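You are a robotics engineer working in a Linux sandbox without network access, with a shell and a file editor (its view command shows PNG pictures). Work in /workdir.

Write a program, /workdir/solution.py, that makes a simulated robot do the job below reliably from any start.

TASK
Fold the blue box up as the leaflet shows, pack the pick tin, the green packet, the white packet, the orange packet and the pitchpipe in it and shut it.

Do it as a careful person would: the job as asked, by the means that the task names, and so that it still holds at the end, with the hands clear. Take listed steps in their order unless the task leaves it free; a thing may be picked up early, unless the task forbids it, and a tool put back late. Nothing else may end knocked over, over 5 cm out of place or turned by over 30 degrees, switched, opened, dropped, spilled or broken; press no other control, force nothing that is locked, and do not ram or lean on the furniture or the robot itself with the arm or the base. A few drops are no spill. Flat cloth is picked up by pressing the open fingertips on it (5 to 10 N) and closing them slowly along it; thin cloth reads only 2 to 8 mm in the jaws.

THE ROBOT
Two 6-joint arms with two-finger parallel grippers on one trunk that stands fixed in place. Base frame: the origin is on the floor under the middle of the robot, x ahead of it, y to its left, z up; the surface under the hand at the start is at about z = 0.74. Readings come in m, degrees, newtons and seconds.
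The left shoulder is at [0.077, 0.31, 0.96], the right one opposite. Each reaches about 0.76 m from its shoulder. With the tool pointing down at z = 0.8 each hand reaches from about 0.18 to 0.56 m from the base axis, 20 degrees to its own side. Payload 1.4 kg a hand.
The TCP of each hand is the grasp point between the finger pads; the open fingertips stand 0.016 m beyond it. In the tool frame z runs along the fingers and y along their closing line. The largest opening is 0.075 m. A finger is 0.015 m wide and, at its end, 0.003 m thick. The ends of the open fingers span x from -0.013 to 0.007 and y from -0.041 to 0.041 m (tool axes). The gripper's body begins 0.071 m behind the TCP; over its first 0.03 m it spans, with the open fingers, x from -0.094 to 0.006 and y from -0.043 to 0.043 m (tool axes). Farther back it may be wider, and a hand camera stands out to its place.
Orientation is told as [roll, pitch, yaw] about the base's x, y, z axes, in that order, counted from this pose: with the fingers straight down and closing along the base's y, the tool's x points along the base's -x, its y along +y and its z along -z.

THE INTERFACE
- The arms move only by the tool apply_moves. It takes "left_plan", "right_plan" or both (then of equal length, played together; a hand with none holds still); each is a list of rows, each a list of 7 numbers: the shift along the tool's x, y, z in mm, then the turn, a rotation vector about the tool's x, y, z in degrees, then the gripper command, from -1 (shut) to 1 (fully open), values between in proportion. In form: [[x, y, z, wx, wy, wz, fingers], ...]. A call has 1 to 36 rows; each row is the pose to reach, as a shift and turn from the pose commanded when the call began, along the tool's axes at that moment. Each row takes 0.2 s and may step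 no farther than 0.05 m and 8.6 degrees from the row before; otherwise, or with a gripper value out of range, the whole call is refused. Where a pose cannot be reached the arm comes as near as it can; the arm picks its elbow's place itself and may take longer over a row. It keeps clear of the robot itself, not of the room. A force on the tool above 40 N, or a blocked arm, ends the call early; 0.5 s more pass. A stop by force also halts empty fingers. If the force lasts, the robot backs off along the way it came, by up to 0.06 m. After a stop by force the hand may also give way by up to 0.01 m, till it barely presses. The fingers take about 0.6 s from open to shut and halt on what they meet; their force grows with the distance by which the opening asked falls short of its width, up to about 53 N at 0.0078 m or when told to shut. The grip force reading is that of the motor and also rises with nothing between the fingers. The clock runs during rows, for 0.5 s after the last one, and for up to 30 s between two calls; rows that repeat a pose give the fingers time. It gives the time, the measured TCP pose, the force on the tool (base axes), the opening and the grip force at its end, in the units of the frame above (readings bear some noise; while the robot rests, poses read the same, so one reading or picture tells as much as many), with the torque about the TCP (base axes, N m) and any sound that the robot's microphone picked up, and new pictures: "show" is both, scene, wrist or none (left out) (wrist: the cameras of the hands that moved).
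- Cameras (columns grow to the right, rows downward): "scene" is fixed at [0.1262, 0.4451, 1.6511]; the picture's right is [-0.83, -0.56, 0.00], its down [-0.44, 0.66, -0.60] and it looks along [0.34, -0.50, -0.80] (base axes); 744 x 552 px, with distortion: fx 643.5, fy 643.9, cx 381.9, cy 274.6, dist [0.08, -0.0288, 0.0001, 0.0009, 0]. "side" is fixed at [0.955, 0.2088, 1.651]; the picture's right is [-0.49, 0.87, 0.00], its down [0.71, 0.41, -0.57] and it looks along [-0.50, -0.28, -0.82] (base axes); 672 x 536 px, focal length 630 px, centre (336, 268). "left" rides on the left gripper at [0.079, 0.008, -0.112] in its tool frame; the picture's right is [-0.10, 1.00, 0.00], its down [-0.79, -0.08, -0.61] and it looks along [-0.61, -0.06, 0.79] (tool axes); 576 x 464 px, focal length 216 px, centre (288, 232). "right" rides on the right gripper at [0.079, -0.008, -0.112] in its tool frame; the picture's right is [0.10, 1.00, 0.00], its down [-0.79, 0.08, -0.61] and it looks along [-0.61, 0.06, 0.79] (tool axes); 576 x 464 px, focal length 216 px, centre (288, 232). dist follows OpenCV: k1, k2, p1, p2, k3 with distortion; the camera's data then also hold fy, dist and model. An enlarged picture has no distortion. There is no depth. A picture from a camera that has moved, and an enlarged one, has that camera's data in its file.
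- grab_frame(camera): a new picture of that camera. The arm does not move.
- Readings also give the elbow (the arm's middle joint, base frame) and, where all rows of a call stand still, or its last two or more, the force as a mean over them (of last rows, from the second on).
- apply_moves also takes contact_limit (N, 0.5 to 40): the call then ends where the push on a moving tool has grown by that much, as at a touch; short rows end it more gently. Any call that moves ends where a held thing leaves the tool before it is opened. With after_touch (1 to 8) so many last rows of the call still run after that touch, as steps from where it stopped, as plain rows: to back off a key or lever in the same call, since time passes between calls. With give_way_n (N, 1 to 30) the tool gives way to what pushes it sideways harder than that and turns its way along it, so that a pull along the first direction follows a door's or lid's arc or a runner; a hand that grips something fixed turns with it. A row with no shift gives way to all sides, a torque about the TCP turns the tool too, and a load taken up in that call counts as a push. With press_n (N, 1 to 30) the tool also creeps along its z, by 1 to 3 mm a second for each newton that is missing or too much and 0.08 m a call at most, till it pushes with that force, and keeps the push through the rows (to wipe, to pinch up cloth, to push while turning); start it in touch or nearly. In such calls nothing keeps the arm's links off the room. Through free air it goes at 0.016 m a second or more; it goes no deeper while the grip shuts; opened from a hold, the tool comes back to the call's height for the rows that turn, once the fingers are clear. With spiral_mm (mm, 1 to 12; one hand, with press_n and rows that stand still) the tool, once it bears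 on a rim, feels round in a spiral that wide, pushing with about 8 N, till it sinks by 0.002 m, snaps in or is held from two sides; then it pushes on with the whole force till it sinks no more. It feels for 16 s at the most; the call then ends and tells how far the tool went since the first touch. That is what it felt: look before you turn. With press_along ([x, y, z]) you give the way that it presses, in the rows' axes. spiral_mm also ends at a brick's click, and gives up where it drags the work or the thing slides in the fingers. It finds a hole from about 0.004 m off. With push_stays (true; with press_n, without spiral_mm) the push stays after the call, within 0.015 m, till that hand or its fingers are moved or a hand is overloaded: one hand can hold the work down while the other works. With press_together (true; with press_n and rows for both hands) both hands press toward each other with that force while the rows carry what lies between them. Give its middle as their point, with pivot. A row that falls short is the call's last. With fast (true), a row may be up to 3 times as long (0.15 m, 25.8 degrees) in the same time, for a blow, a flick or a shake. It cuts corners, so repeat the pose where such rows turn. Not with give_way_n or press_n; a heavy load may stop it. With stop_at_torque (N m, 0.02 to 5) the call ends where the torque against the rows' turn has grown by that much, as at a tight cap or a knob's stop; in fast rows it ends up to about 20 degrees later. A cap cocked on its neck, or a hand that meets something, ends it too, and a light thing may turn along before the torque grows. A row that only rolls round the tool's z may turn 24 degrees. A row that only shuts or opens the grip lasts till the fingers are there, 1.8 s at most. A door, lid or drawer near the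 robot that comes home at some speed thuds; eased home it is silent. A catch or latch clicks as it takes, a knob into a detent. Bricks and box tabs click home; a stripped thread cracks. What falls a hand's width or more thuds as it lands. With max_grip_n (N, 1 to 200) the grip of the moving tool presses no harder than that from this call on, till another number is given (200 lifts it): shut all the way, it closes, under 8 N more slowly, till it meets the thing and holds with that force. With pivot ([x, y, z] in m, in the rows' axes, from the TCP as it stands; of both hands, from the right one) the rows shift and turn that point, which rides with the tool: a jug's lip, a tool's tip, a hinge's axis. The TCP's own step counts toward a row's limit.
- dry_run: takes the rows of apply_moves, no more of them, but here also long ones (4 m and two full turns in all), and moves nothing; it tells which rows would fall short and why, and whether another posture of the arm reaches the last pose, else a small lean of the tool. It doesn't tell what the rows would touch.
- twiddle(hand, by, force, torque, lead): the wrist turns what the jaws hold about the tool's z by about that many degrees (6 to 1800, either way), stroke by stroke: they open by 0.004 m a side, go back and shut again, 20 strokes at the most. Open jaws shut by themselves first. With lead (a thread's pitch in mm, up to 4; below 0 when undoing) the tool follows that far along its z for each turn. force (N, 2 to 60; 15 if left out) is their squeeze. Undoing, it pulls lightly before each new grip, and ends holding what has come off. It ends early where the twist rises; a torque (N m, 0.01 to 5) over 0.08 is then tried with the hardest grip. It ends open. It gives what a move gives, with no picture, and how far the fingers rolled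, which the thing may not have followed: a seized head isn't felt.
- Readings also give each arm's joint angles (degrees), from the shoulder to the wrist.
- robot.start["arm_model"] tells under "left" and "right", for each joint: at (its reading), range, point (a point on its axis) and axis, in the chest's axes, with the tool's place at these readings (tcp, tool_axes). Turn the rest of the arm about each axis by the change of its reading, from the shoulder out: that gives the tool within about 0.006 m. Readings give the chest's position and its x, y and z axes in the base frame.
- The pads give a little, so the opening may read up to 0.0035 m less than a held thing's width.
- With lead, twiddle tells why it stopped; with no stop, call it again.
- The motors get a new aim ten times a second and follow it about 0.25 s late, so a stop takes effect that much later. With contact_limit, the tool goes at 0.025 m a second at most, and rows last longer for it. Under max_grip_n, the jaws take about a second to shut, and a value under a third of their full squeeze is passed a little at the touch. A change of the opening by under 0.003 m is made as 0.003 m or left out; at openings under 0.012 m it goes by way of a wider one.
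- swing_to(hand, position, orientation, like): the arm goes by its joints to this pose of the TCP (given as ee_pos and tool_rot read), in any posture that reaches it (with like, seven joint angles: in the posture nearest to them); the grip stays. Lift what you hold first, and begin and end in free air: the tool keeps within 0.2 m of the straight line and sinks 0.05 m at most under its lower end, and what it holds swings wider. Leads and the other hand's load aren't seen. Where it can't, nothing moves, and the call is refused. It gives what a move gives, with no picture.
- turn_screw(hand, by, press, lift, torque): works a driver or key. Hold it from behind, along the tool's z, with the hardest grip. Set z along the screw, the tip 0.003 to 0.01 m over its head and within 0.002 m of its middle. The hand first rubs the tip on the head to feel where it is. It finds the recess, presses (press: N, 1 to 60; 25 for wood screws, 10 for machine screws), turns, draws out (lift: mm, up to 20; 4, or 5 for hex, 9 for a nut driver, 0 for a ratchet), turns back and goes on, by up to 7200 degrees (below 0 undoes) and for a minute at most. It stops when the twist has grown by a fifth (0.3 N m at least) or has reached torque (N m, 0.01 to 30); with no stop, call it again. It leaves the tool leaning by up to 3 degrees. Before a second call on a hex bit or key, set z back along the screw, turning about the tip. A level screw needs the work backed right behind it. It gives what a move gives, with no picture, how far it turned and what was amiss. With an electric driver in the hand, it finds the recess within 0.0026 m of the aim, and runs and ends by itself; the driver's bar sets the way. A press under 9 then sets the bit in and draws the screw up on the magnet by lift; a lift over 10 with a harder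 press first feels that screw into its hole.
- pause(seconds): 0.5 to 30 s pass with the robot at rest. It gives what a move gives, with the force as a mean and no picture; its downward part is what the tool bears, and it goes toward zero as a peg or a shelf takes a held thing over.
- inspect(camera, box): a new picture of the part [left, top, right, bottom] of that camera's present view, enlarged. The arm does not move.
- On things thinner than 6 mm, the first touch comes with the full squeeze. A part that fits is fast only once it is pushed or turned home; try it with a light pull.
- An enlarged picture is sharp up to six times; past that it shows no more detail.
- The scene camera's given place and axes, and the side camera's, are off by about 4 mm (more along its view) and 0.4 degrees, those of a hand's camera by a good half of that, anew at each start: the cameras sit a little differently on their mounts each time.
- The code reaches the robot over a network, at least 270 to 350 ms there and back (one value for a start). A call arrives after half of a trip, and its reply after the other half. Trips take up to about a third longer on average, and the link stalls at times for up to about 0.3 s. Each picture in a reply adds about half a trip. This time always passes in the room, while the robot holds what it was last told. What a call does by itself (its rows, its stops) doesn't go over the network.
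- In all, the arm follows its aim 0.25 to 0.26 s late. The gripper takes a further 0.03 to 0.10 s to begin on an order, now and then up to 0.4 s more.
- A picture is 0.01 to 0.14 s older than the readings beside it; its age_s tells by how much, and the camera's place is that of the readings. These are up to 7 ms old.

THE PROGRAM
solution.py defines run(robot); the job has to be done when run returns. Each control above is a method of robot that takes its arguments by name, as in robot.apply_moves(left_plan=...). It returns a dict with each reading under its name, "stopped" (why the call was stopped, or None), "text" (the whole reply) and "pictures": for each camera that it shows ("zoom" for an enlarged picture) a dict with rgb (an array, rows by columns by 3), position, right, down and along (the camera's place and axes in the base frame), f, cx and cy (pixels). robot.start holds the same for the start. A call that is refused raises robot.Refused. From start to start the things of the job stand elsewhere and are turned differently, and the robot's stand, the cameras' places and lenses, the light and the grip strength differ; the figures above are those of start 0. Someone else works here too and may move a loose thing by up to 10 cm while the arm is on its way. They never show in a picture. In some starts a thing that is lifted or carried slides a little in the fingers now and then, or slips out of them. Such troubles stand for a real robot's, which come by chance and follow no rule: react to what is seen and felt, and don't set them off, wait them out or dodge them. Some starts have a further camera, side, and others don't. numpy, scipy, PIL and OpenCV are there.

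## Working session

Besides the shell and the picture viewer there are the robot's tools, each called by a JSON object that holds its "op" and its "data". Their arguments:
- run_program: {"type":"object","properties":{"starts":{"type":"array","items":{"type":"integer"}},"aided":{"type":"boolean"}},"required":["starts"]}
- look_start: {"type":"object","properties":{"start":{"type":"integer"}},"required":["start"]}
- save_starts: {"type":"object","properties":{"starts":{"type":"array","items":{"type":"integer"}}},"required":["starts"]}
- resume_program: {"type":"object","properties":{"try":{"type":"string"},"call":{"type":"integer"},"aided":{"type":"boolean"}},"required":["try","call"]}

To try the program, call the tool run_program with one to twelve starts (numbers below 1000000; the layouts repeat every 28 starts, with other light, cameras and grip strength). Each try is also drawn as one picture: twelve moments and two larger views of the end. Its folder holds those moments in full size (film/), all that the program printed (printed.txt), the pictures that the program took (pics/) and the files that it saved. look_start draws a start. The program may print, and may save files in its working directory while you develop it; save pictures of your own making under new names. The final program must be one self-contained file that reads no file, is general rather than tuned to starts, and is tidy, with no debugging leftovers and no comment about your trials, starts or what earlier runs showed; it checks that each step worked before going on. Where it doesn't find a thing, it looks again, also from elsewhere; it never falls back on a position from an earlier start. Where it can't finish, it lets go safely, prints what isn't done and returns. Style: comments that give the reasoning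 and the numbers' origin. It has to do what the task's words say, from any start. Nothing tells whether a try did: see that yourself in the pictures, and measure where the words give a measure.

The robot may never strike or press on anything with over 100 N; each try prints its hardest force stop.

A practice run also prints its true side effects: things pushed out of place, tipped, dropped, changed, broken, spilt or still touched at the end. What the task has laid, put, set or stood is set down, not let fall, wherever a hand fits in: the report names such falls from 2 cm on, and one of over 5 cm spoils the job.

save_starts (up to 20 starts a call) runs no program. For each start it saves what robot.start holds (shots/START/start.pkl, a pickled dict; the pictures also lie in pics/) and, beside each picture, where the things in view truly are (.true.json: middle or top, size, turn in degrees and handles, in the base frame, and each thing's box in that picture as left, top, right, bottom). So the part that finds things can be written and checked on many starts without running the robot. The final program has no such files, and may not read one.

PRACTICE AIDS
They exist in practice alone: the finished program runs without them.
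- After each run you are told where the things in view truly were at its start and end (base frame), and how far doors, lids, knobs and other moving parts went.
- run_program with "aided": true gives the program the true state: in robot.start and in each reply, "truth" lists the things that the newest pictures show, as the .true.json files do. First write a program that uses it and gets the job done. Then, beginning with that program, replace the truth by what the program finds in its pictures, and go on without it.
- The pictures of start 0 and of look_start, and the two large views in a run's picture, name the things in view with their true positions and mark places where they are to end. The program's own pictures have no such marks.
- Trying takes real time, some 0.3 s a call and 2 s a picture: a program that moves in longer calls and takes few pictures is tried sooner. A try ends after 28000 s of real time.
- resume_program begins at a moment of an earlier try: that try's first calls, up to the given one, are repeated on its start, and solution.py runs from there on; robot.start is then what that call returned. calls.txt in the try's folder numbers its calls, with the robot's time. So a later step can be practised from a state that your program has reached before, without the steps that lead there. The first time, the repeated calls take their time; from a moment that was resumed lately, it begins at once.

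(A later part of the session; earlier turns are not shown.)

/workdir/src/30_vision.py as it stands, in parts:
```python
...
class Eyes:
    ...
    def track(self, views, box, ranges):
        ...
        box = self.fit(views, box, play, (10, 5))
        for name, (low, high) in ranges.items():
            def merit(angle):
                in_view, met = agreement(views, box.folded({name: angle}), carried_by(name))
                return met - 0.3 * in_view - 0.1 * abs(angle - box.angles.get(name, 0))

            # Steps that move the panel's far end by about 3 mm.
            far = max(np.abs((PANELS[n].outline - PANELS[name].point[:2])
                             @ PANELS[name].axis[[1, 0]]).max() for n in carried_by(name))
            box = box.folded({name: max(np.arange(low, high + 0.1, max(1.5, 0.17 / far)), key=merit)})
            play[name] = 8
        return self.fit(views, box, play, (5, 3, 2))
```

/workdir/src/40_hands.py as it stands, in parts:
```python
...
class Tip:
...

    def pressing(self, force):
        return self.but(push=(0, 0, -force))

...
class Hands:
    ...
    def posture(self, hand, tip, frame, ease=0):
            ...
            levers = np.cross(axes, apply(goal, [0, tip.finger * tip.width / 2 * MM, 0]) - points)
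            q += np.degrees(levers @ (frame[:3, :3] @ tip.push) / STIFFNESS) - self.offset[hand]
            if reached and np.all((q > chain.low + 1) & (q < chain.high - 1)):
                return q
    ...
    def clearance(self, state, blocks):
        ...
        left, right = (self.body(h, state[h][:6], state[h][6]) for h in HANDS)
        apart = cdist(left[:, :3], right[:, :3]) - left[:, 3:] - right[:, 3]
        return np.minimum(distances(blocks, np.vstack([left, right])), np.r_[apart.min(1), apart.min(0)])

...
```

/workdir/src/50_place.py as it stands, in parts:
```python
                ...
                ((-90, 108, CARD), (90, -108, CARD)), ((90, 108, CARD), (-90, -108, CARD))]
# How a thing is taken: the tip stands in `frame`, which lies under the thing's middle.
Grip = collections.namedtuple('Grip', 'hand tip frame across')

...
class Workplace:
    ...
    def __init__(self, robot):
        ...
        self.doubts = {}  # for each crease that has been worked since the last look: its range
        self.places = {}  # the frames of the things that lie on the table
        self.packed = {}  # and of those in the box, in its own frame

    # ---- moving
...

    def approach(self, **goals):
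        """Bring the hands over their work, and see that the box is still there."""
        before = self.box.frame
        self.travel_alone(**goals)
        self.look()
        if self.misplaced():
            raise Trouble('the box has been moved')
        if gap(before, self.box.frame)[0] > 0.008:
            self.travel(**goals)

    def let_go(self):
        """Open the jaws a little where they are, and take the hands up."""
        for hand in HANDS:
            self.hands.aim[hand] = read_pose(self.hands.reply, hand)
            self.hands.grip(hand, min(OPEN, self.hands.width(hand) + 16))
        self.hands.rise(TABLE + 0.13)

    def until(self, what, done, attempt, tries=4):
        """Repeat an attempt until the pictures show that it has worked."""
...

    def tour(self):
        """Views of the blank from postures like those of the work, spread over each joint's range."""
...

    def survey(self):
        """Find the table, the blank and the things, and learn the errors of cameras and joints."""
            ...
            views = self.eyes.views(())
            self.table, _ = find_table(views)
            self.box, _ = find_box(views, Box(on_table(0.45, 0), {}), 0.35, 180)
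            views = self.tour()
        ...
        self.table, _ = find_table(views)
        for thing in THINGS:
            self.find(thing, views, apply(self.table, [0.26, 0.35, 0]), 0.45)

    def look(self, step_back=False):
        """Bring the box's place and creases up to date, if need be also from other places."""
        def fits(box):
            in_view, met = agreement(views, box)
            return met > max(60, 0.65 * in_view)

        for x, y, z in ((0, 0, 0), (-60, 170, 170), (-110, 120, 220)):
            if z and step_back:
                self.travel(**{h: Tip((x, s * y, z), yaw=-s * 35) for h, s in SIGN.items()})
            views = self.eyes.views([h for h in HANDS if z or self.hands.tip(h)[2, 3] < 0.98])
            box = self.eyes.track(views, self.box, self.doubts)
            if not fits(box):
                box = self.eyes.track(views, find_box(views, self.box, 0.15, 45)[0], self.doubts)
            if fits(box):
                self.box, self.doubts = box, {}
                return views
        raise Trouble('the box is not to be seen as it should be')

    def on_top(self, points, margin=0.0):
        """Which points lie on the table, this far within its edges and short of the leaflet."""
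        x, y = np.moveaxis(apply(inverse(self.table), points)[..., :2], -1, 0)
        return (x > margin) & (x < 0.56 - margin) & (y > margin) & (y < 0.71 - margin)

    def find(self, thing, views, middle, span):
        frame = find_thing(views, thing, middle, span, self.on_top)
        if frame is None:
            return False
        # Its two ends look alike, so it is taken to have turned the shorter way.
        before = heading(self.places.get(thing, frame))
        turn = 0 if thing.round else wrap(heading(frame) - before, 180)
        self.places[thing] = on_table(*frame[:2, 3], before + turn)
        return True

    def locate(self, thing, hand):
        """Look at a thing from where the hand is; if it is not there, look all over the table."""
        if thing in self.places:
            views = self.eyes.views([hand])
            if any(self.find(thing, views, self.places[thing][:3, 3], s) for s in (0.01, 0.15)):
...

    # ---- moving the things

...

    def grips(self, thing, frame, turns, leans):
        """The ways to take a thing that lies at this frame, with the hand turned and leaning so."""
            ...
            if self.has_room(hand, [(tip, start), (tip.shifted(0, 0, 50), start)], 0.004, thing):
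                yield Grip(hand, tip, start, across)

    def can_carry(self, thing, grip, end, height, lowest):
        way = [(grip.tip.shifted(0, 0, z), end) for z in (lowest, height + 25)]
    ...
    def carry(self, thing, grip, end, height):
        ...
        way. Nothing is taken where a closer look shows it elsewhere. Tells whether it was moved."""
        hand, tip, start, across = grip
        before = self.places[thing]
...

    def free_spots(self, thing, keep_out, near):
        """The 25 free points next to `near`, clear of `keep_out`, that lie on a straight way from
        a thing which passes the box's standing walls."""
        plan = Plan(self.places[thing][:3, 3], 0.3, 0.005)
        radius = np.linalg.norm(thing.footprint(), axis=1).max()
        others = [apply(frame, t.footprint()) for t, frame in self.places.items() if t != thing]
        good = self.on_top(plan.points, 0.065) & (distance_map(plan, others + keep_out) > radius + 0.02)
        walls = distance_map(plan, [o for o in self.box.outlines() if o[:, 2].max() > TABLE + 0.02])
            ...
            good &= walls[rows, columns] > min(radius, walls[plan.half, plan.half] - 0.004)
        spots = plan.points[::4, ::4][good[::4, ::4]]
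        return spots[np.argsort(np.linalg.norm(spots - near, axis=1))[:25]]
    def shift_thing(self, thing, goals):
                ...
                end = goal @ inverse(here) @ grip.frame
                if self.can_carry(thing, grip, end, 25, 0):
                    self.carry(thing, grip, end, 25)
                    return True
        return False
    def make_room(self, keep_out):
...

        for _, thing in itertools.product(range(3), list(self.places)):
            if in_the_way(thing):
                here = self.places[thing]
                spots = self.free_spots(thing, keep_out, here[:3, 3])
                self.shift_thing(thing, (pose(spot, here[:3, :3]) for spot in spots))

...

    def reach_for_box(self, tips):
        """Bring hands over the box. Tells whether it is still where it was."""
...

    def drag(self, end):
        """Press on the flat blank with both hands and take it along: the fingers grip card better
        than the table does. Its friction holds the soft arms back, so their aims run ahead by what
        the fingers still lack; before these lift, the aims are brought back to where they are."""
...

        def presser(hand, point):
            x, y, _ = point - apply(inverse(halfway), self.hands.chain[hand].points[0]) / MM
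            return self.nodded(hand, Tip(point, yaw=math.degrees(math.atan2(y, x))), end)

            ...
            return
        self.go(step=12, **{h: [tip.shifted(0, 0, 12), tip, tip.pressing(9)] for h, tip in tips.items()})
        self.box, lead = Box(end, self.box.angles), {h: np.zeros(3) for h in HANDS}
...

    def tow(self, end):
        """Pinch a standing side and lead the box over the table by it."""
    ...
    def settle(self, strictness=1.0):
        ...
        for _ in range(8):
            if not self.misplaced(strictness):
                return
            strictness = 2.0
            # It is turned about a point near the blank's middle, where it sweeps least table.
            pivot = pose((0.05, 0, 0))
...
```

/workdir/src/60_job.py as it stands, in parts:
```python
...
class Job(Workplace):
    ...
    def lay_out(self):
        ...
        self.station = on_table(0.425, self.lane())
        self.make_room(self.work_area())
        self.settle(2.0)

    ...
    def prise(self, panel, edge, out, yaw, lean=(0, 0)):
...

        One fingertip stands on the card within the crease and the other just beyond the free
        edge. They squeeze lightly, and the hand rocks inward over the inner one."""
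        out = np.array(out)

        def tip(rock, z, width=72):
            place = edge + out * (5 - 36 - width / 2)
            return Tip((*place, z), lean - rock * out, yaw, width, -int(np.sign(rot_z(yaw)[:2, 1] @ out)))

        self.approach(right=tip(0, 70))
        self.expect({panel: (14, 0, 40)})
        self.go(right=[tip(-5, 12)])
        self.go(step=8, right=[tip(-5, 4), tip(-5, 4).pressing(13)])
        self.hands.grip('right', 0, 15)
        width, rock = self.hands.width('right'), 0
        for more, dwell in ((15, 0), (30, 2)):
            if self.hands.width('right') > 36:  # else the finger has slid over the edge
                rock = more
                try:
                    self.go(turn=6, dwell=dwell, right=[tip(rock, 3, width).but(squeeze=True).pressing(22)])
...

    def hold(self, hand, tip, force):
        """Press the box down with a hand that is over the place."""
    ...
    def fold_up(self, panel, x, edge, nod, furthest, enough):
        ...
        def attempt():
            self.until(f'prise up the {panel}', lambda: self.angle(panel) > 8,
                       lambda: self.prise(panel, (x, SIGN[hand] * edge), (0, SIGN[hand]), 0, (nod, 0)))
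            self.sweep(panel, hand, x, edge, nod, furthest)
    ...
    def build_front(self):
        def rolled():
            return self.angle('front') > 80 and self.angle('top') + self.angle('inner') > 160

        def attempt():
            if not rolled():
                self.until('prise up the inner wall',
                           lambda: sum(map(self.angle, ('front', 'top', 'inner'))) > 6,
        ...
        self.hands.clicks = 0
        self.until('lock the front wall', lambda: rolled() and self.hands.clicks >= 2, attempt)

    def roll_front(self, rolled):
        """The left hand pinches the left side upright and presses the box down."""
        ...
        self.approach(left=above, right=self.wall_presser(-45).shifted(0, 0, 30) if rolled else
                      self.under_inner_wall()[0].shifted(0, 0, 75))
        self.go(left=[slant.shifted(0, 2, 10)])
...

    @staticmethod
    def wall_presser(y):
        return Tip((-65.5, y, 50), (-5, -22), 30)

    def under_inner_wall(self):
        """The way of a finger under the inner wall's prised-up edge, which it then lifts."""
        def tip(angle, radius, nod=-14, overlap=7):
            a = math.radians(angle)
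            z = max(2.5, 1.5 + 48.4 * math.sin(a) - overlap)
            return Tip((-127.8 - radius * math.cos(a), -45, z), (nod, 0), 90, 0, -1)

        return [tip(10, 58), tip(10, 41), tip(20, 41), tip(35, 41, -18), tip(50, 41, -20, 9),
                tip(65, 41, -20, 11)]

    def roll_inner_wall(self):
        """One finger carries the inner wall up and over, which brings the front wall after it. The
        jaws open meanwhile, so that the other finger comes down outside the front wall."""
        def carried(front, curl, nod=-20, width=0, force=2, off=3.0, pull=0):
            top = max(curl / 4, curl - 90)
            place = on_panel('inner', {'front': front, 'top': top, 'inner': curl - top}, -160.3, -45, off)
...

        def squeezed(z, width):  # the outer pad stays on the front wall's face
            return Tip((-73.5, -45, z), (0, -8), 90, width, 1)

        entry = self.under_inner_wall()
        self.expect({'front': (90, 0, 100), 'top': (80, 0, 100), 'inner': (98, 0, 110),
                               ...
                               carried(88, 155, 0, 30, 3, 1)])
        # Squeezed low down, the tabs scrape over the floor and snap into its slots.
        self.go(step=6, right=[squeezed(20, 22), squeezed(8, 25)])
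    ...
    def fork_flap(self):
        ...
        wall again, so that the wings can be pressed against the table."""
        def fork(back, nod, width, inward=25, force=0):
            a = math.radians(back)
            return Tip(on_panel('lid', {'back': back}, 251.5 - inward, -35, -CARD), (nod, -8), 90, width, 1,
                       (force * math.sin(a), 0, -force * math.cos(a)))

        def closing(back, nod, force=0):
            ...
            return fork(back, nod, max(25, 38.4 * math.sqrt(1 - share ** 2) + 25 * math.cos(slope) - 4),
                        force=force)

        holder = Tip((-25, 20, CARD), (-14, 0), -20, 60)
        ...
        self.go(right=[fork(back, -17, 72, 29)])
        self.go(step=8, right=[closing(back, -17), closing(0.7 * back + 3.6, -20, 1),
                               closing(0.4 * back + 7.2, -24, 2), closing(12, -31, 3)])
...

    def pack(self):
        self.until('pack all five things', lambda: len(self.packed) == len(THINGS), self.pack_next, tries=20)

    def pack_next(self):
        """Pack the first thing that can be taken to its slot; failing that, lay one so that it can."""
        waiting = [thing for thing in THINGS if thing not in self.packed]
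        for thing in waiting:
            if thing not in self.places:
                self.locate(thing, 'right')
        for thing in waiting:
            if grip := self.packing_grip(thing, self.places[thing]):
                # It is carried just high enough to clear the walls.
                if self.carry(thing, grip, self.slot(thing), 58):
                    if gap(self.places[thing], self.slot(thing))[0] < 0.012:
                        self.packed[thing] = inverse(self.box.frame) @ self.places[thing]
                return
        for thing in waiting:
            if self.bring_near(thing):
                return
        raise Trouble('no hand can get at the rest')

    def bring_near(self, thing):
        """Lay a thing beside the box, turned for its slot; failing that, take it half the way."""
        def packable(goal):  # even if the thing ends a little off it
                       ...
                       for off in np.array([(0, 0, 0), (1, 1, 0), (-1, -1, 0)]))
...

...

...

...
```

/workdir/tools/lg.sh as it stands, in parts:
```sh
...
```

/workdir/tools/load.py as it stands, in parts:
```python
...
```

```bash
cd /workdir && tools/lg.sh 063_start4 269 286 200;  tools/lg.sh 063_start4 314 329 200; cat > tools/ov.py <<'E'
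exec(open('/workdir/tools/dumps.py').read())
ims=[]; R=float(os.environ.get('R',1)); S=int(os.environ.get('S',400))
for n in sys.argv[2:]:
    d,W,views=load(f'/workdir/runs/{sys.argv[1]}/look{n}.pkl'); row=[]
    c=apply(W.box.frame,eval(os.environ.get('C','[0.06,0,0.01]')))
    for v in views[-4:]:
        k=2; im=overlay(v,W.box,k) if not os.environ.get('RAW') else cv2.resize(v.rgb[:,:,::-1],None,fx=k,fy=k,interpolation=cv2.INTER_CUBIC); x,y=v.project(c)*k; r=(150 if v.joints is None else 230)*k*R; h=S/2
        M=np.float32([[h/r,0,h-x*h/r],[0,h/r,h-y*h/r]]); row.append(cv2.warpAffine(np.ascontiguousarray(im),M,(S,S),flags=cv2.INTER_AREA))
    ims.append(row)
m=max(map(len,ims)); cv2.imwrite('/workdir/v/a.png',np.vstack([np.hstack(r+[np.zeros((S,S,3),np.uint8)]*(m-len(r))) for r in ims]))
E
sed -i 's/find_table(views)$/find_table(views)/; s/self.table, _ = find_table/self.table = find_table/; s/self.box, _ = find_box/self.box = find_box/; s/find_box(views, self.box, 0.15, 45)\[0\]/find_box(views, self.box, 0.15, 45)/' src/50_place.py; python3 tools/ov.py 063_start4 284
```

```text
269 fork_flap:1596 l(-26,20,82)w60F(-1,3,1) box(0,0,1)0/0 
273 LOOK fork_flap:1596 4p 0.3s 925/848 e(-1,1)0.3
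274 fork_flap:1598 l(-26,19,17)w60F(0,0,1) box(-1,1,1)0/0 
275 fork_flap:1598 l(-31,22,2)w60F(2,1,29) box(-1,1,1)0/0 
276 fork_flap:1602 r(229,-36,101)w72F(3,2,2) box(-1,1,1)0/0 
277 fork_flap:1603 l(-32,22,2)w60F(1,3,28) r(246,-35,46)w48F(4,1,-1) box(-1,1,1)0/0 flap:9 lid:-3 
278 fork_flap:1605 r(243,-36,33)w8F(-3,-1,2) box(-0,0,1)0/0 
279 fork_flap:1606 r(227,-35,123)w50F(3,1,-1) box(-0,0,1)0/0 
280 fork_flap:1608 l(-26,22,78)w60F(0,0,-2) box(-0,0,1)0/0 
284 LOOK until:1021 4p 0.7s 893/828 e(0,0)0.3 back:15(34) flap:7(9)
285 roll_tray:1548 l(-7,52,122)w57F(3,-3,0) r(219,-36,121)w50F(3,2,0) box(0,0,1)0/0 back:17 right hand out of reach, approached as far as the arm can: row 3 (row 3: the arm would meet the othe
>> Could not crease the back wall (out of reach); looking again.
286 let_go:1007 l(-7,52,122)w74F(-1,1,0) box(0,0,1)0/0 
314 fork_flap:1596 l(-28,20,86)w60F(-1,0,0) box(-0,0,1)0/0 
318 LOOK fork_flap:1596 4p 0.3s 928/832 e(-1,1)0.1
319 fork_flap:1598 l(-28,19,20)w60F(-1,0,2) box(-1,1,1)0/0 
320 fork_flap:1598 l(-33,21,2)w60F(0,1,25) box(-1,1,1)0/0 
321 fork_flap:1602 r(224,-37,112)w72F(-5,-3,0) box(-1,1,1)0/0 
322 fork_flap:1603 l(-33,21,2)w60F(1,2,26) r(253,-34,56)w42F(6,0,2) box(-1,1,1)0/0 flap:51 
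323 fork_flap:1605 l(-33,21,2)w60F(-1,2,26) r(250,-35,42)w8F(-3,-2,2) box(-1,1,1)0/0 flap:93 lid:-0 
324 fork_flap:1606 l(-33,21,2)w60F(1,2,26) box(-1,1,1)0/0 flap:51 back:10 
325 fork_flap:1608 l(-27,20,82)w60F(0,0,-2) box(-1,1,1)0/0 
329 LOOK until:1021 4p 0.7s 913/842 e(-0,1)0.1 back:11(10) flap:51(51)
>> END fold_flap call 329 t=584 real=739 cpu=26
```

View /workdir/v/a.png

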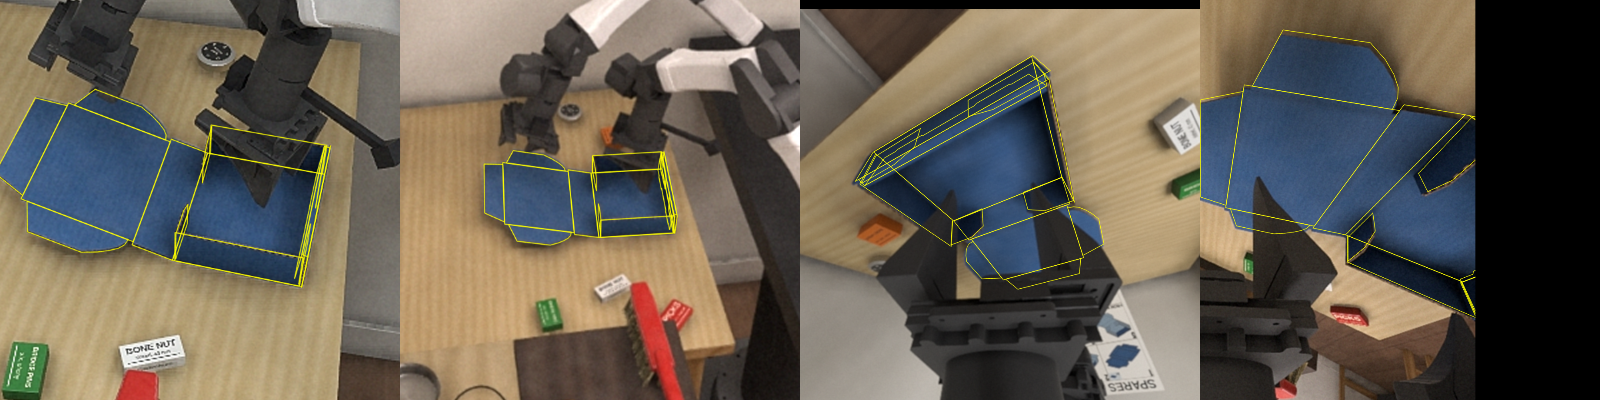

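```bash
cd /workdir && python3 - <<'E'
exec(open('tools/sub.py').read())
sub('30_vision.py',[
(("        for name, (low, high) in ranges.items():","        return self.fit(views, box, play, (5, 3, 2))"),'''        for name, (low, high) in ranges.items():
            def folded(angle):  # the wall's top is too narrow to see, and bends with the inner wall
                return box.folded({name: angle, **({'top': 0.82 * angle} if name == 'inner' else {})})

            def merit(angle):
                in_view, met = agreement(views, folded(angle), carried_by(name))
                return met - 0.4 * in_view - 0.1 * abs(angle - box.angles.get(name, 0))

            # Steps that move the panel's far end by about 3 mm.
            far = max(np.abs((PANELS[n].outline - PANELS[name].point[:2])
                             @ PANELS[name].axis[[1, 0]]).max() for n in carried_by(name))
            box = folded(max(np.arange(low, high + 0.1, max(1.5, 0.17 / far)), key=merit))
            play[name] = 8
'''),
])
sub('40_hands.py',[
("        apart = cdist(left[:, :3], right[:, :3]) - left[:, 3:] - right[:, 3]\n","        # The robot itself wants its arms 15 mm farther apart than they need be.\n        apart = cdist(left[:, :3], right[:, :3]) - left[:, 3:] - right[:, 3] - 0.015\n"),
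("    def pressing(self, force):\n        return self.but(push=(0, 0, -force))","    def pressing(self, force, sideways=(0, 0)):\n        return self.but(push=(*sideways, -force))"),
("            q += np.degrees(levers","            q += np.degrees(levers"),
("np.all((q > chain.low + 1) & (q < chain.high - 1))","np.all((q > chain.low + 2.5) & (q < chain.high - 2.5))"),
])
sub('50_place.py',[
(("    def approach(self, **goals):","    def let_go(self):"),'''    def approach(self, **goals):
        """Bring the hands over their work, and see that nothing has been moved meanwhile."""
        before = self.box.frame
        self.travel_alone(**goals)
        if self.look() or self.misplaced():
            raise Trouble('something has been moved')
        if gap(before, self.box.frame)[0] > 0.008:
            self.travel(**goals)

    def bear(self, frame, tips, force):
        """Press shut fingers on the flat card, and learn from it how high they truly are."""
        self.go(frame=frame, step=10, **{h: [tip.shifted(0, 0, 14), tip, tip.pressing(force)]
                                         for h, tip in tips.items()})
        for hand in tips:
            self.eyes.feel(hand, TABLE + CARD * MM)

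'''),
("def until(self, what, done, attempt, tries=4):","def until(self, what, done, attempt, tries=5):"),
(("    def tour(self):","    def survey(self):"),'''    def over_blank(self):
        """A frame at the flat blank's middle, or as near to it as the hands reach."""
        middle = apply(self.box.frame, [0.058, 0, 0])
        return on_table(min(middle[0], 0.5), middle[1], heading(self.table))

    def tour(self):
        """Views of the blank from postures like those of the work, spread over each joint's range."""
        views = self.eyes.views(())
        for (x, y, z), (nod, tilt), yaw, aside in (((-140, 150, 170), (12, 0), -25, 0),
                                                   ((-190, 112, 75), (-3, 8), -80, 0),
                                                   ((-70, 110, 75), (-12, 25), -35, -60),
                                                   ((40, 130, 90), (-28, 15), 0, 0),
                                                   ((-110, 140, 100), (0, 10), 15, -50),
                                                   ((-50, 70, 80), (-15, 20), -10, 90)):
            try:
                self.travel(self.over_blank(), **{h: Tip((x, s * y + aside, z), (nod, s * tilt), s * yaw)
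                                                  for h, s in SIGN.items()})
            except Trouble:
                continue  # the other views are enough
            views += [self.eyes.view(hand) for hand in HANDS]
        return views + self.eyes.views(())

'''),
(("        for thing in THINGS:\n            self.find(thing, views, apply(self.table, [0.26","    # ---- moving the things"),'''        for thing in THINGS:
            self.find(thing, views)
        tips = {h: Tip((-25, s * 62, CARD + 2), (-18, s * 16)) for h, s in SIGN.items()}
        frame = self.over_blank()
        if self.reach_for_box(tips, frame):
            self.bear(frame, tips, 14)
            self.bear(frame, tips, 6)
            self.go(frame=frame, **{h: [tip.shifted(0, 0, 60)] for h, tip in tips.items()})

    def look(self, step_back=False):
        """Bring the box's place and creases up to date, if need be also from other places. Tells
        whether one of the things has been moved."""
        def fits(box, share):
            in_view, met = agreement(views, box)
            return met > max(60, share * in_view)

        for x, y, z in ((0, 0, 0), (-60, 170, 170), (-110, 120, 220)):
            if z and step_back:
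                self.travel(**{h: Tip((x, s * y, z), yaw=-s * 35) for h, s in SIGN.items()})
            views = self.eyes.views([h for h in HANDS if z or self.hands.tip(h)[2, 3] < 0.98])
            box = self.eyes.track(views, self.box, self.doubts)
            if not fits(box, 0.65):
                box = self.eyes.track(views, find_box(views, self.box, 0.15, 45), self.doubts)
            if fits(box, 0.65):
                break
        else:
            raise Trouble('the box is not to be seen as it should be')
        if fits(box, 0.8):
            box = self.eyes.fit(views, box, {n: 3 for n, a in box.angles.items() if a > 3}, (4, 2), learn=True)
        self.box, self.doubts = box, {}
        return any([self.has_moved(thing, views) for thing in list(self.places) if thing not in self.packed])

    def ground(self, points):
        """The height at which something would lie at these points; nan beside the table's top."""
        height = np.where(self.on_top(points), TABLE, np.nan)
        for name, t in self.box.poses().items():
            if t[2, 2] > 0.9:
                local = apply(inverse(t), points)
                rise = (CARD * MM - local[..., 2]) / t[2, 2]
                over = inside(PANELS[name].outline, local[..., :2] + rise[..., None] * t[2, :2])
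                height = np.where(over, points[..., 2] + rise, height)
        return height

    def on_top(self, points, margin=0.0):
        """Which points lie on the table, this far within its edges and short of the leaflet."""
        x, y = np.moveaxis(apply(inverse(self.table), points)[..., :2], -1, 0)
        return (x > margin) & (x < 0.56 - margin) & (y > margin) & (y < 0.71 - margin)

    def find(self, thing, views, span=None, close=False):
        """Seek a thing within `span` of where it was, or else all over the table."""
        middle = self.places[thing][:3, 3] if span else apply(self.table, [0.26, 0.35, 0])
        frame = find_thing(views, thing, middle, span or 0.45, self.ground, close)
        if frame is None:
            return False
        # Its two ends look alike, so it is taken to have turned the shorter way.
        before = heading(self.places.get(thing, frame))
        turn = 0 if thing.round else wrap(heading(frame) - before, 180)
        self.places[thing] = pose(frame[:3, 3], rot_z(before + turn))
        return True

    def has_moved(self, thing, views):
        """Whether a thing is not seen in its place, but clearly in another one."""
        before = self.places[thing]
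        if fit_thing(views, thing, before[:3, 3], 0.008, [heading(before)])[1].max() > 0.45:
            return False
        return self.find(thing, views, 0.13) and gap(before, self.places[thing])[0] > 0.015

    def locate(self, thing, hand):
        """Look at a thing from where the hand is; if it is not there, look all over the table."""
        if thing in self.places:
            views = self.eyes.views([hand])
            if any(self.find(thing, views, span, close=True) for span in (0.01, 0.15)):
                return
        views = self.look_in(hand)
        for x, y, yaw in ((0.1, 0.16, -20), (0.08, 0.2, 15), (0.22, 0.17, 0)):
            self.travel(self.table, **{h: Tip((x / MM, (0.35 + s * y) / MM, 190), (5, 0), s * yaw)
                                       for h, s in SIGN.items()})
            views += self.eyes.views(HANDS)
            if self.find(thing, views, close=True):
                return
        raise Trouble(f'the {thing.name} is not to be seen')

    def look_in(self, hand):
        """Views with a hand's camera right above the box's floor, where no wall hides anything."""
        self.travel_alone(**{hand: Tip((28, SIGN[hand] * 8, 88), (5, SIGN[hand] * 5), width=OPEN)})
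        return self.eyes.views([hand])

'''),
("        self.packed = {}  # and of those in the box, in its own frame\n","        self.packed = set()  # and which of them lie in the box as they should\n"),
("        self.places = {}  # the frames of the things that lie on the table","        self.places = {}  # the frames of the things"),
(("    def can_carry(self","    def free_spots("),'''    def lift_for(self, thing, grip, end):
        """How high a thing has to be lifted (mm) to take the grip's frame to `end`: a little, or
        over the box's walls. None if the hand can't do it."""
        frames = [blend(end, grip.frame, k / 12) for k in range(13)]
        rim = apply(inverse(grip.frame) @ self.places[thing], thing.footprint())
        for lift in (15, 26, 57) if gap(grip.frame, end)[1] < 120 else ():
            underside = np.vstack([apply(frame, rim + [0, 0, (lift + 4) * MM]) for frame in frames])
            way = ([(grip.tip.shifted(0, 0, z), end) for z in (0, lift + 25)]
                   + [(grip.tip.shifted(0, 0, lift), frame) for frame in frames])
            if (distances(self.blocks(thing), np.insert(underside, 3, 0, axis=1)).min() > 0.009
                    and self.has_room(grip.hand, way, 0.003, thing)):
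                return lift
        return None

    def carry(self, thing, grip, end, lift):
        """Take a thing and set it down with the grip's frame at `end`. Nothing is taken where a
        closer look shows it elsewhere."""
        hand, tip, start, across = grip
        before = self.places[thing]
        self.travel_alone(start, **{hand: tip.shifted(0, 0, 50)})
        self.locate(thing, hand)
        shift, turn = gap(before, self.places[thing])
        if shift > 0.012 or turn > 15:
            return
        start = self.places[thing] @ inverse(before) @ start
        self.travel(start, **{hand: tip.shifted(0, 0, 40)})
        self.go(frame=start, step=15, dwell=0.2, **{hand: [tip]})
        self.hands.grip(hand, 0, 25)
        across = self.hands.width(hand)
        if not 10 < across < tip.width - 5:
            raise Trouble(f'the jaws did not close on the {thing.name}')
        held = tip.but(width=across, squeeze=True)
        self.go(frame=start, step=20, **{hand: [held.shifted(0, 0, lift)]})
        self.go(frame=end, step=25, **{hand: [held.shifted(0, 0, lift)]})
        self.places[thing] = end @ inverse(start) @ self.places[thing]
        self.go(frame=end, step=12, dwell=0.2, **{hand: [held.shifted(0, 0, 8), held.pressing(2)]})
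        self.hands.opening[hand] = across + 8
        free = tip.but(width=across + 8)
        self.hands.go(end, {hand: [free]}, dwell=0.4, max_grip_n=200)
        self.go(frame=end, step=15, **{hand: [free.shifted(0, 0, 20), free.shifted(0, 0, max(50, lift + 15))]})
        if self.in_box(thing):
            self.look_in(hand)
        self.locate(thing, hand)

    def in_box(self, thing, margin=0.0):
        """Whether a thing lies this far (mm) within the box's walls."""
        x, y, _ = apply(inverse(self.box.frame) @ self.places[thing], thing.footprint(margin)).T / MM
        return -62 < x.min() and x.max() < 72 and np.abs(y).max() < 85

'''),
(("    def free_spots(","        spots = plan.points[::4"),'''    def free_spots(self, thing, keep_out, near):
        """The 25 points next to `near` that leave a thing 20 mm clear of `keep_out` and the others."""
        plan = Plan(self.places[thing][:3, 3], 0.3, 0.005)
        radius = np.linalg.norm(thing.footprint(), axis=1).max()
        others = [apply(frame, t.footprint()) for t, frame in self.places.items() if t != thing]
        good = self.on_top(plan.points, 0.065) & (distance_map(plan, others + keep_out) > radius + 0.02)
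'''),
("                if self.can_carry(thing, grip, end, 25, 0):\n                    self.carry(thing, grip, end, 25)\n","                if lift := self.lift_for(thing, grip, end):\n                    self.carry(thing, grip, end, lift)\n"),
("        for _, thing in itertools.product(range(3), list(self.places)):\n            if in_the_way(thing):","        for _, thing in itertools.product(range(3), list(self.places)):\n            if not self.in_box(thing, -5) and in_the_way(thing):"),
("pose(spot, here[:3, :3]) for spot in spots))","pose(spot, here[:3, :3]) for spot in spots))"),
(("    def reach_for_box(","    def drag("),'''    def reach_for_box(self, tips, frame=None):
        """Bring hands over the box. Tells whether all is still where it was."""
        before = self.box.frame
        self.travel_alone(frame, **{h: tip.shifted(0, 0, 55) for h, tip in tips.items()})
        return not self.look() and gap(before, self.box.frame)[0] < 0.012

'''),
(("        than the table does. Its friction","        def presser("),'''        than the table does. Its friction holds the soft arms back, so each pulls by as much as
        the friction should be, and by more where it still lags. Before the fingers lift, their
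        aims are brought back to where they are."""
        def lag(hand):
            return (tips[hand].place - apply(inverse(end), self.hands.tip(hand)[:3, 3]) / MM)[:2]

        def at_most(pull, limit):
            return pull * limit / max(limit, np.linalg.norm(pull))

'''),
(("        self.go(step=12, **{h: [tip.shifted(0, 0, 12), tip, tip.pressing(9)]","    def tow("),'''        self.bear(self.box.frame, tips, 12)
        back, self.box = inverse(end) @ self.box.frame, Box(end, self.box.angles)
        pull = {h: at_most(lag(h), 5) for h in HANDS}
        self.go(**{h: [tip.but(carry=back).pressing(12, pull[h])] for h, tip in tips.items()})
        for _ in range(4):
            self.go(step=15, turn=5, **{h: [tip.pressing(12, pull[h])] for h, tip in tips.items()})
            if all(np.linalg.norm(lag(h)) < 4 for h in HANDS):
                break
            pull = {h: at_most(pull[h] + 0.5 * lag(h), 12) for h in HANDS}
        tips = {h: tip.shifted(*-lag(h), 0) for h, tip in tips.items()}
        self.go(**{h: [tip.pressing(12), tip, tip.shifted(0, 0, 8), tip.shifted(0, 0, 70)]
                   for h, tip in tips.items()})

'''),
("            if not self.misplaced(strictness):\n                return\n","            if not self.misplaced(strictness):\n                self.make_room(self.work_area())\n                return\n"),
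("self.nodded(hand, Tip(point, yaw","self.nodded(hand, Tip(point + (0, 0, 2), yaw"),
])
sub('60_job.py',[
("        self.make_room(self.work_area())\n        self.settle(2.0)","        self.settle(2.0)"),
(("        One fingertip stands on the card","    def hold("),'''        One fingertip stands on the card within the crease and the other just beyond the free
        edge. The hand rocks inward over the inner one while the jaws close. That one slides
        toward the crease, and its friction keeps the other against the edge, which clings to it."""
        out = np.array(out)

        def tip(rock, width, z=CARD, beyond=0):
            place = edge + out * (beyond - width * math.cos(math.radians(rock)))
            return Tip((*place, z), lean - rock * out, yaw, width, -int(np.sign(rot_z(yaw)[:2, 1] @ out)))

        self.approach(right=tip(0, 72, 70, 5))
        self.expect({panel: (14, 0, 40)})
        self.go(right=[tip(-3.5, 72, 15, 5)])
        self.go(step=8, right=[tip(-3.5, 72, 5, 5), tip(-3.5, 72, beyond=5).pressing(18)])
        self.go(step=8, dwell=2, right=[tip(rock, width, beyond=beyond).pressing(22) for rock, width, beyond in (
            (-3.5, 68, 1), (-2.5, 65, -1), (1, 62, -2), (7, 59, -2), (14, 56, -3), (22, 53, -4), (30, 50, -4))])
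        self.go(right=[tip(30, 50, 8).but(width=72), tip(15, 72, 70)])

'''),
("0, (nod, 0)))","0, (min(nod, -15), 0)))"),
(("    def under_inner_wall(self):","        def squeezed("),'''    @staticmethod
    def lifting(front, curl, nod, along=0.0):
        """A finger with the inner wall's edge 9 mm up its flank, where the edge clings while the
        finger pushes `along` the card. The strip's creases give in about the ratio of their levers."""
        edge = on_panel('inner', {'front': front, 'top': 0.3 * curl, 'inner': 0.7 * curl}, -173.7, -45, 0)
        place = edge + rot_vec((0, nod, 0)) @ [-4, 0, -9]
        push = rot_vec((0, front + curl, 0)) @ [along, 0, 2 * (front > 0)]
        return Tip(np.maximum(place, (-np.inf, -np.inf, 2)), (nod, 0), 90, push=push)

    def roll_inner_wall(self):
        """One finger carries the inner wall up and over, which brings the front wall after it. The
        jaws open meanwhile, so that the other finger comes down outside the front wall."""
        def carried(front, curl, nod, width, force, at=158):
            top = max(curl / 3, curl - 80)
            place = on_panel('inner', {'front': front, 'top': top, 'inner': curl - top}, -at, -45, 2.5)
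            a = math.radians(front + curl)
            return Tip(place, (nod, -8), 90, width, -1, (force * math.sin(a), 0, min(0, force * math.cos(a))))

'''),
(("        entry = self.under_inner_wall()","        # Squeezed low down"),'''        front, curl = self.angle('front'), self.angle('top') + self.angle('inner')
        entry = self.lifting(front, curl, -14)
        way = [self.lifting(front, curl, -14, 4)]
        way += [self.lifting(f, max(c, curl), nod, along) for f, c, nod, along in
                ((6, 20, -14, 5), (15, 27, -17, 4), (28, 32, -20, 2), (42, 36, -20, 0)) if f > front + 4]
        self.expect({'front': (90, 0, 100), 'top': (80, 80, 80), 'inner': (98, 0, 110),
                     **{h + ' side': (90, 60, 95) for h in HANDS}})
        self.go(right=[entry.shifted(-10, 0, 0)])
        self.go(step=7, right=way)
        self.go(step=10, right=[carried(60, 40, -20, 0, 2, 162), carried(78, 45, -20, 0, 3, 162),
                                carried(90, 55, -18, 0, 4, 160), carried(88, 75, -12, 25, 5)])
        self.go(step=8, right=[carried(86, 92, -8, 52, 7, 156), carried(85, 105, -5, 66, 8, 156),
                               carried(85, 118, -5, 66, 8, 156), carried(86, 135, -3, 52, 7),
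                               carried(88, 155, 0, 30, 3, 160)])
'''),
("                      self.under_inner_wall()[0].shifted(0, 0, 75))","                      self.lifting(0, 10, -14).shifted(-10, 0, 85))"),
("return self.angle('front') > 80 and self.angle('top') + self.angle('inner') > 160","return self.angle('front') > 80  # it stays so only while the inner wall holds it"),
("            if not rolled():\n                self.until('prise","            if rolled():\n                self.box = self.box.folded({'top': 80, 'inner': 98})\n            else:\n                self.until('prise"),
("        self.until('lock the front wall', lambda: rolled() and self.hands.clicks >= 2, attempt)\n","        self.until('lock the front wall', lambda: rolled() and self.hands.clicks >= 2, attempt)\n        self.box = self.box.folded({'top': 80, 'inner': 98})\n"),
("                       (force * math.sin(a), 0, -force * math.cos(a)))","                       (force * math.sin(a) - pull, 0, -force * math.cos(a)))"),
("def fork(back, nod, width, inward=25, force=0):","def fork(back, nod, width, inward=25, force=0, pull=0):"),
("                        force=force)\n","                        force=force, pull=4)\n"),
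("        self.go(step=8, right=[closing(back, -17), closing(0.7","        self.go(step=8, right=[closing(back, -17)])\n        self.go(step=8, right=[closing(0.7"),
(("    def pack(self):","    def bring_near("),'''    def pack(self):
        self.until('pack all five things', lambda: len(self.packed) == len(THINGS), self.pack_next, tries=20)

    def pack_next(self):
        """Pack the first thing that is still waiting, or lay it so that it can be."""
        for thing in (thing for thing in THINGS if thing not in self.packed):
            if thing not in self.places:
                self.locate(thing, 'right')
            try:
                if way := self.way_to_slot(thing, self.places[thing]):
                    self.carry(thing, *way)
                elif not self.bring_near(thing):
                    continue
            except Slipped:
                print(f'The {thing.name} slipped.')
                self.let_go()
                self.locate(thing, 'right')
            if self.in_box(thing, 4) and gap(self.places[thing], self.slot(thing))[0] < 0.014:
                self.packed.add(thing)
            return
        raise Trouble('no hand can get at the rest')

'''),
("all(self.packing_grip(thing, goal","all(self.way_to_slot(thing, goal"),
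(("    def packing_grip(","    # ---- 8: the lid"),'''    def way_to_slot(self, thing, frame):
        """How to take a thing from here to its slot, where the jaws close along y, or None."""
        turns = range(0, 360, 30) if thing.round else (thing.slot[2], thing.slot[2] + 180)
        turns = [turn for turn in turns if abs(wrap(heading(frame) + turn)) < 110]
        for grip in self.grips(thing, frame, sorted(turns, key=lambda t: abs(wrap(heading(frame) + t))),
                               [(-18, 0), (-26, 0)]):
            if lift := self.lift_for(thing, grip, self.slot(thing)):
                return grip, self.slot(thing), lift
        return None

'''),
])
sub('50_place.py',[
("Grip = collections.namedtuple('Grip', 'hand tip frame across')","Grip = collections.namedtuple('Grip', 'hand tip frame rim')"),
("# How a thing is taken: the tip stands in `frame`, which lies under the thing's middle.","# How a thing is taken: the tip stands in `frame`, which lies under the thing's middle, and `rim`\n# holds points around the thing's underside in that frame."),
("yield Grip(hand, tip, start, across)","yield Grip(hand, tip, start, thing.footprint() @ rot_z(turn))"),
("        rim = apply(inverse(grip.frame) @ self.places[thing], thing.footprint())\n",""),
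("apply(frame, rim + [0, 0, (lift + 4) * MM])","apply(frame, grip.rim + [0, 0, (lift + 4) * MM])"),
("hand, tip, start, across = grip","hand, tip, start, _ = grip"),
("            way = ([(grip.tip.shifted(0, 0, z), end) for z in (0, lift + 25)]\n","            way = ([(grip.tip.but(width=grip.tip.width - 10).shifted(0, 0, 2), end),\n                    (grip.tip.shifted(0, 0, max(50, lift + 15)), end)]\n"),
("    def grips(self, thing, frame, turns, leans):","    def grips(self, thing, frame, turns, leans):"),
])
sub('90_dev.py',[
("        try: views=super().look(step_back); return views\n","        ok=False; v0=s.eyes.views\n        def keep(h):\n            views[:]=v0(h); return list(views)\n        s.eyes.views=keep\n        try: r=super().look(step_back); ok=True; return r\n"),
("            o=f'{T.n} LOOK","            s.eyes.views=v0; views=views if ok else []\n            o=f'{T.n} LOOK"),
("packed={t.name:f for t,f in J.packed.items()}","packed=[t.name for t in J.packed]"),
("J.packed={N[k]:f for k,f in S['packed'].items()}","J.packed={N[k] for k in S['packed']}"),
("    def errors(s,things):","    def has_moved(s,thing,views):\n        a=s.places[thing]; r=super().has_moved(thing,views)\n        if s.places[thing] is not a: LOG.write(f'>> refound {gap(a,s.places[thing])[0]*1000:.0f}{s.errors([thing])}\\n')\n        return r\n    def errors(s,things):"),
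("            dump(s,'survey',table=s.table,result=(s.box.frame,{}))\n","    def tour(s):\n        v=super().tour(); dump(s,'survey',table=s.table,result=(s.box.frame,{})); return v\n"),
("off {s.hands.offset}","off {s.hands.offset} m {[s.eyes.errors[h][:3] for h in HANDS]}"),
("'hold','grip',","'hold','bear','grip',"),
])
s=open('tools/fake.py').read()
s=s.replace("def carry(s,thing,grip,end,height): s.hands.robot.across=grip.across;","def carry(s,thing,grip,end,height): s.hands.robot.across=min(np.ptp(grip.rim[:,1])*1000,grip.tip.width-8); s.log.append(f'^{height}');")
s=s.replace("s.eyes.view=lambda h:None; s.tour()","s.eyes.view=lambda h:None; s.eyes.feel=lambda *a:0; s.tour()")
s=s.replace("        s.places={th:on_table(*t[th.name]['centre'][:2],t[th.name]['yaw']) for th in THINGS}","        s.places={th:on_table(*t[th.name]['centre'][:2],t[th.name]['yaw']) for th in THINGS}\n        tips = {h: Tip((-25, k * 62, CARD + 2), (-18, k * 16)) for h, k in SIGN.items()}; f=s.over_blank(); s.reach_for_box(tips,f); s.bear(f,tips,14); s.go(frame=f, **{h: [tip.shifted(0, 0, 60)] for h, tip in tips.items()})")
s=s.replace(",g.across) for",") for").replace("; s.log=list(dict.fromkeys(s.log))","")
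open('tools/fake.py','w').write(s)
E
(python3 tools/fake.py '[0,1,2,3,4,5,6,7,8,9,10,11,13]' > /tmp/f1.txt 2>&1 &  python3 tools/fake.py 'list(range(14,20))+list(range(21,28))' > /tmp/f2.txt 2>&1; wait); cat /tmp/f1.txt /tmp/f2.txt | cut -c1-260
```

```text
Still running in the background as job /tmp/bash_jobs.1000/31b85f15cb9b (pid 10219).
```

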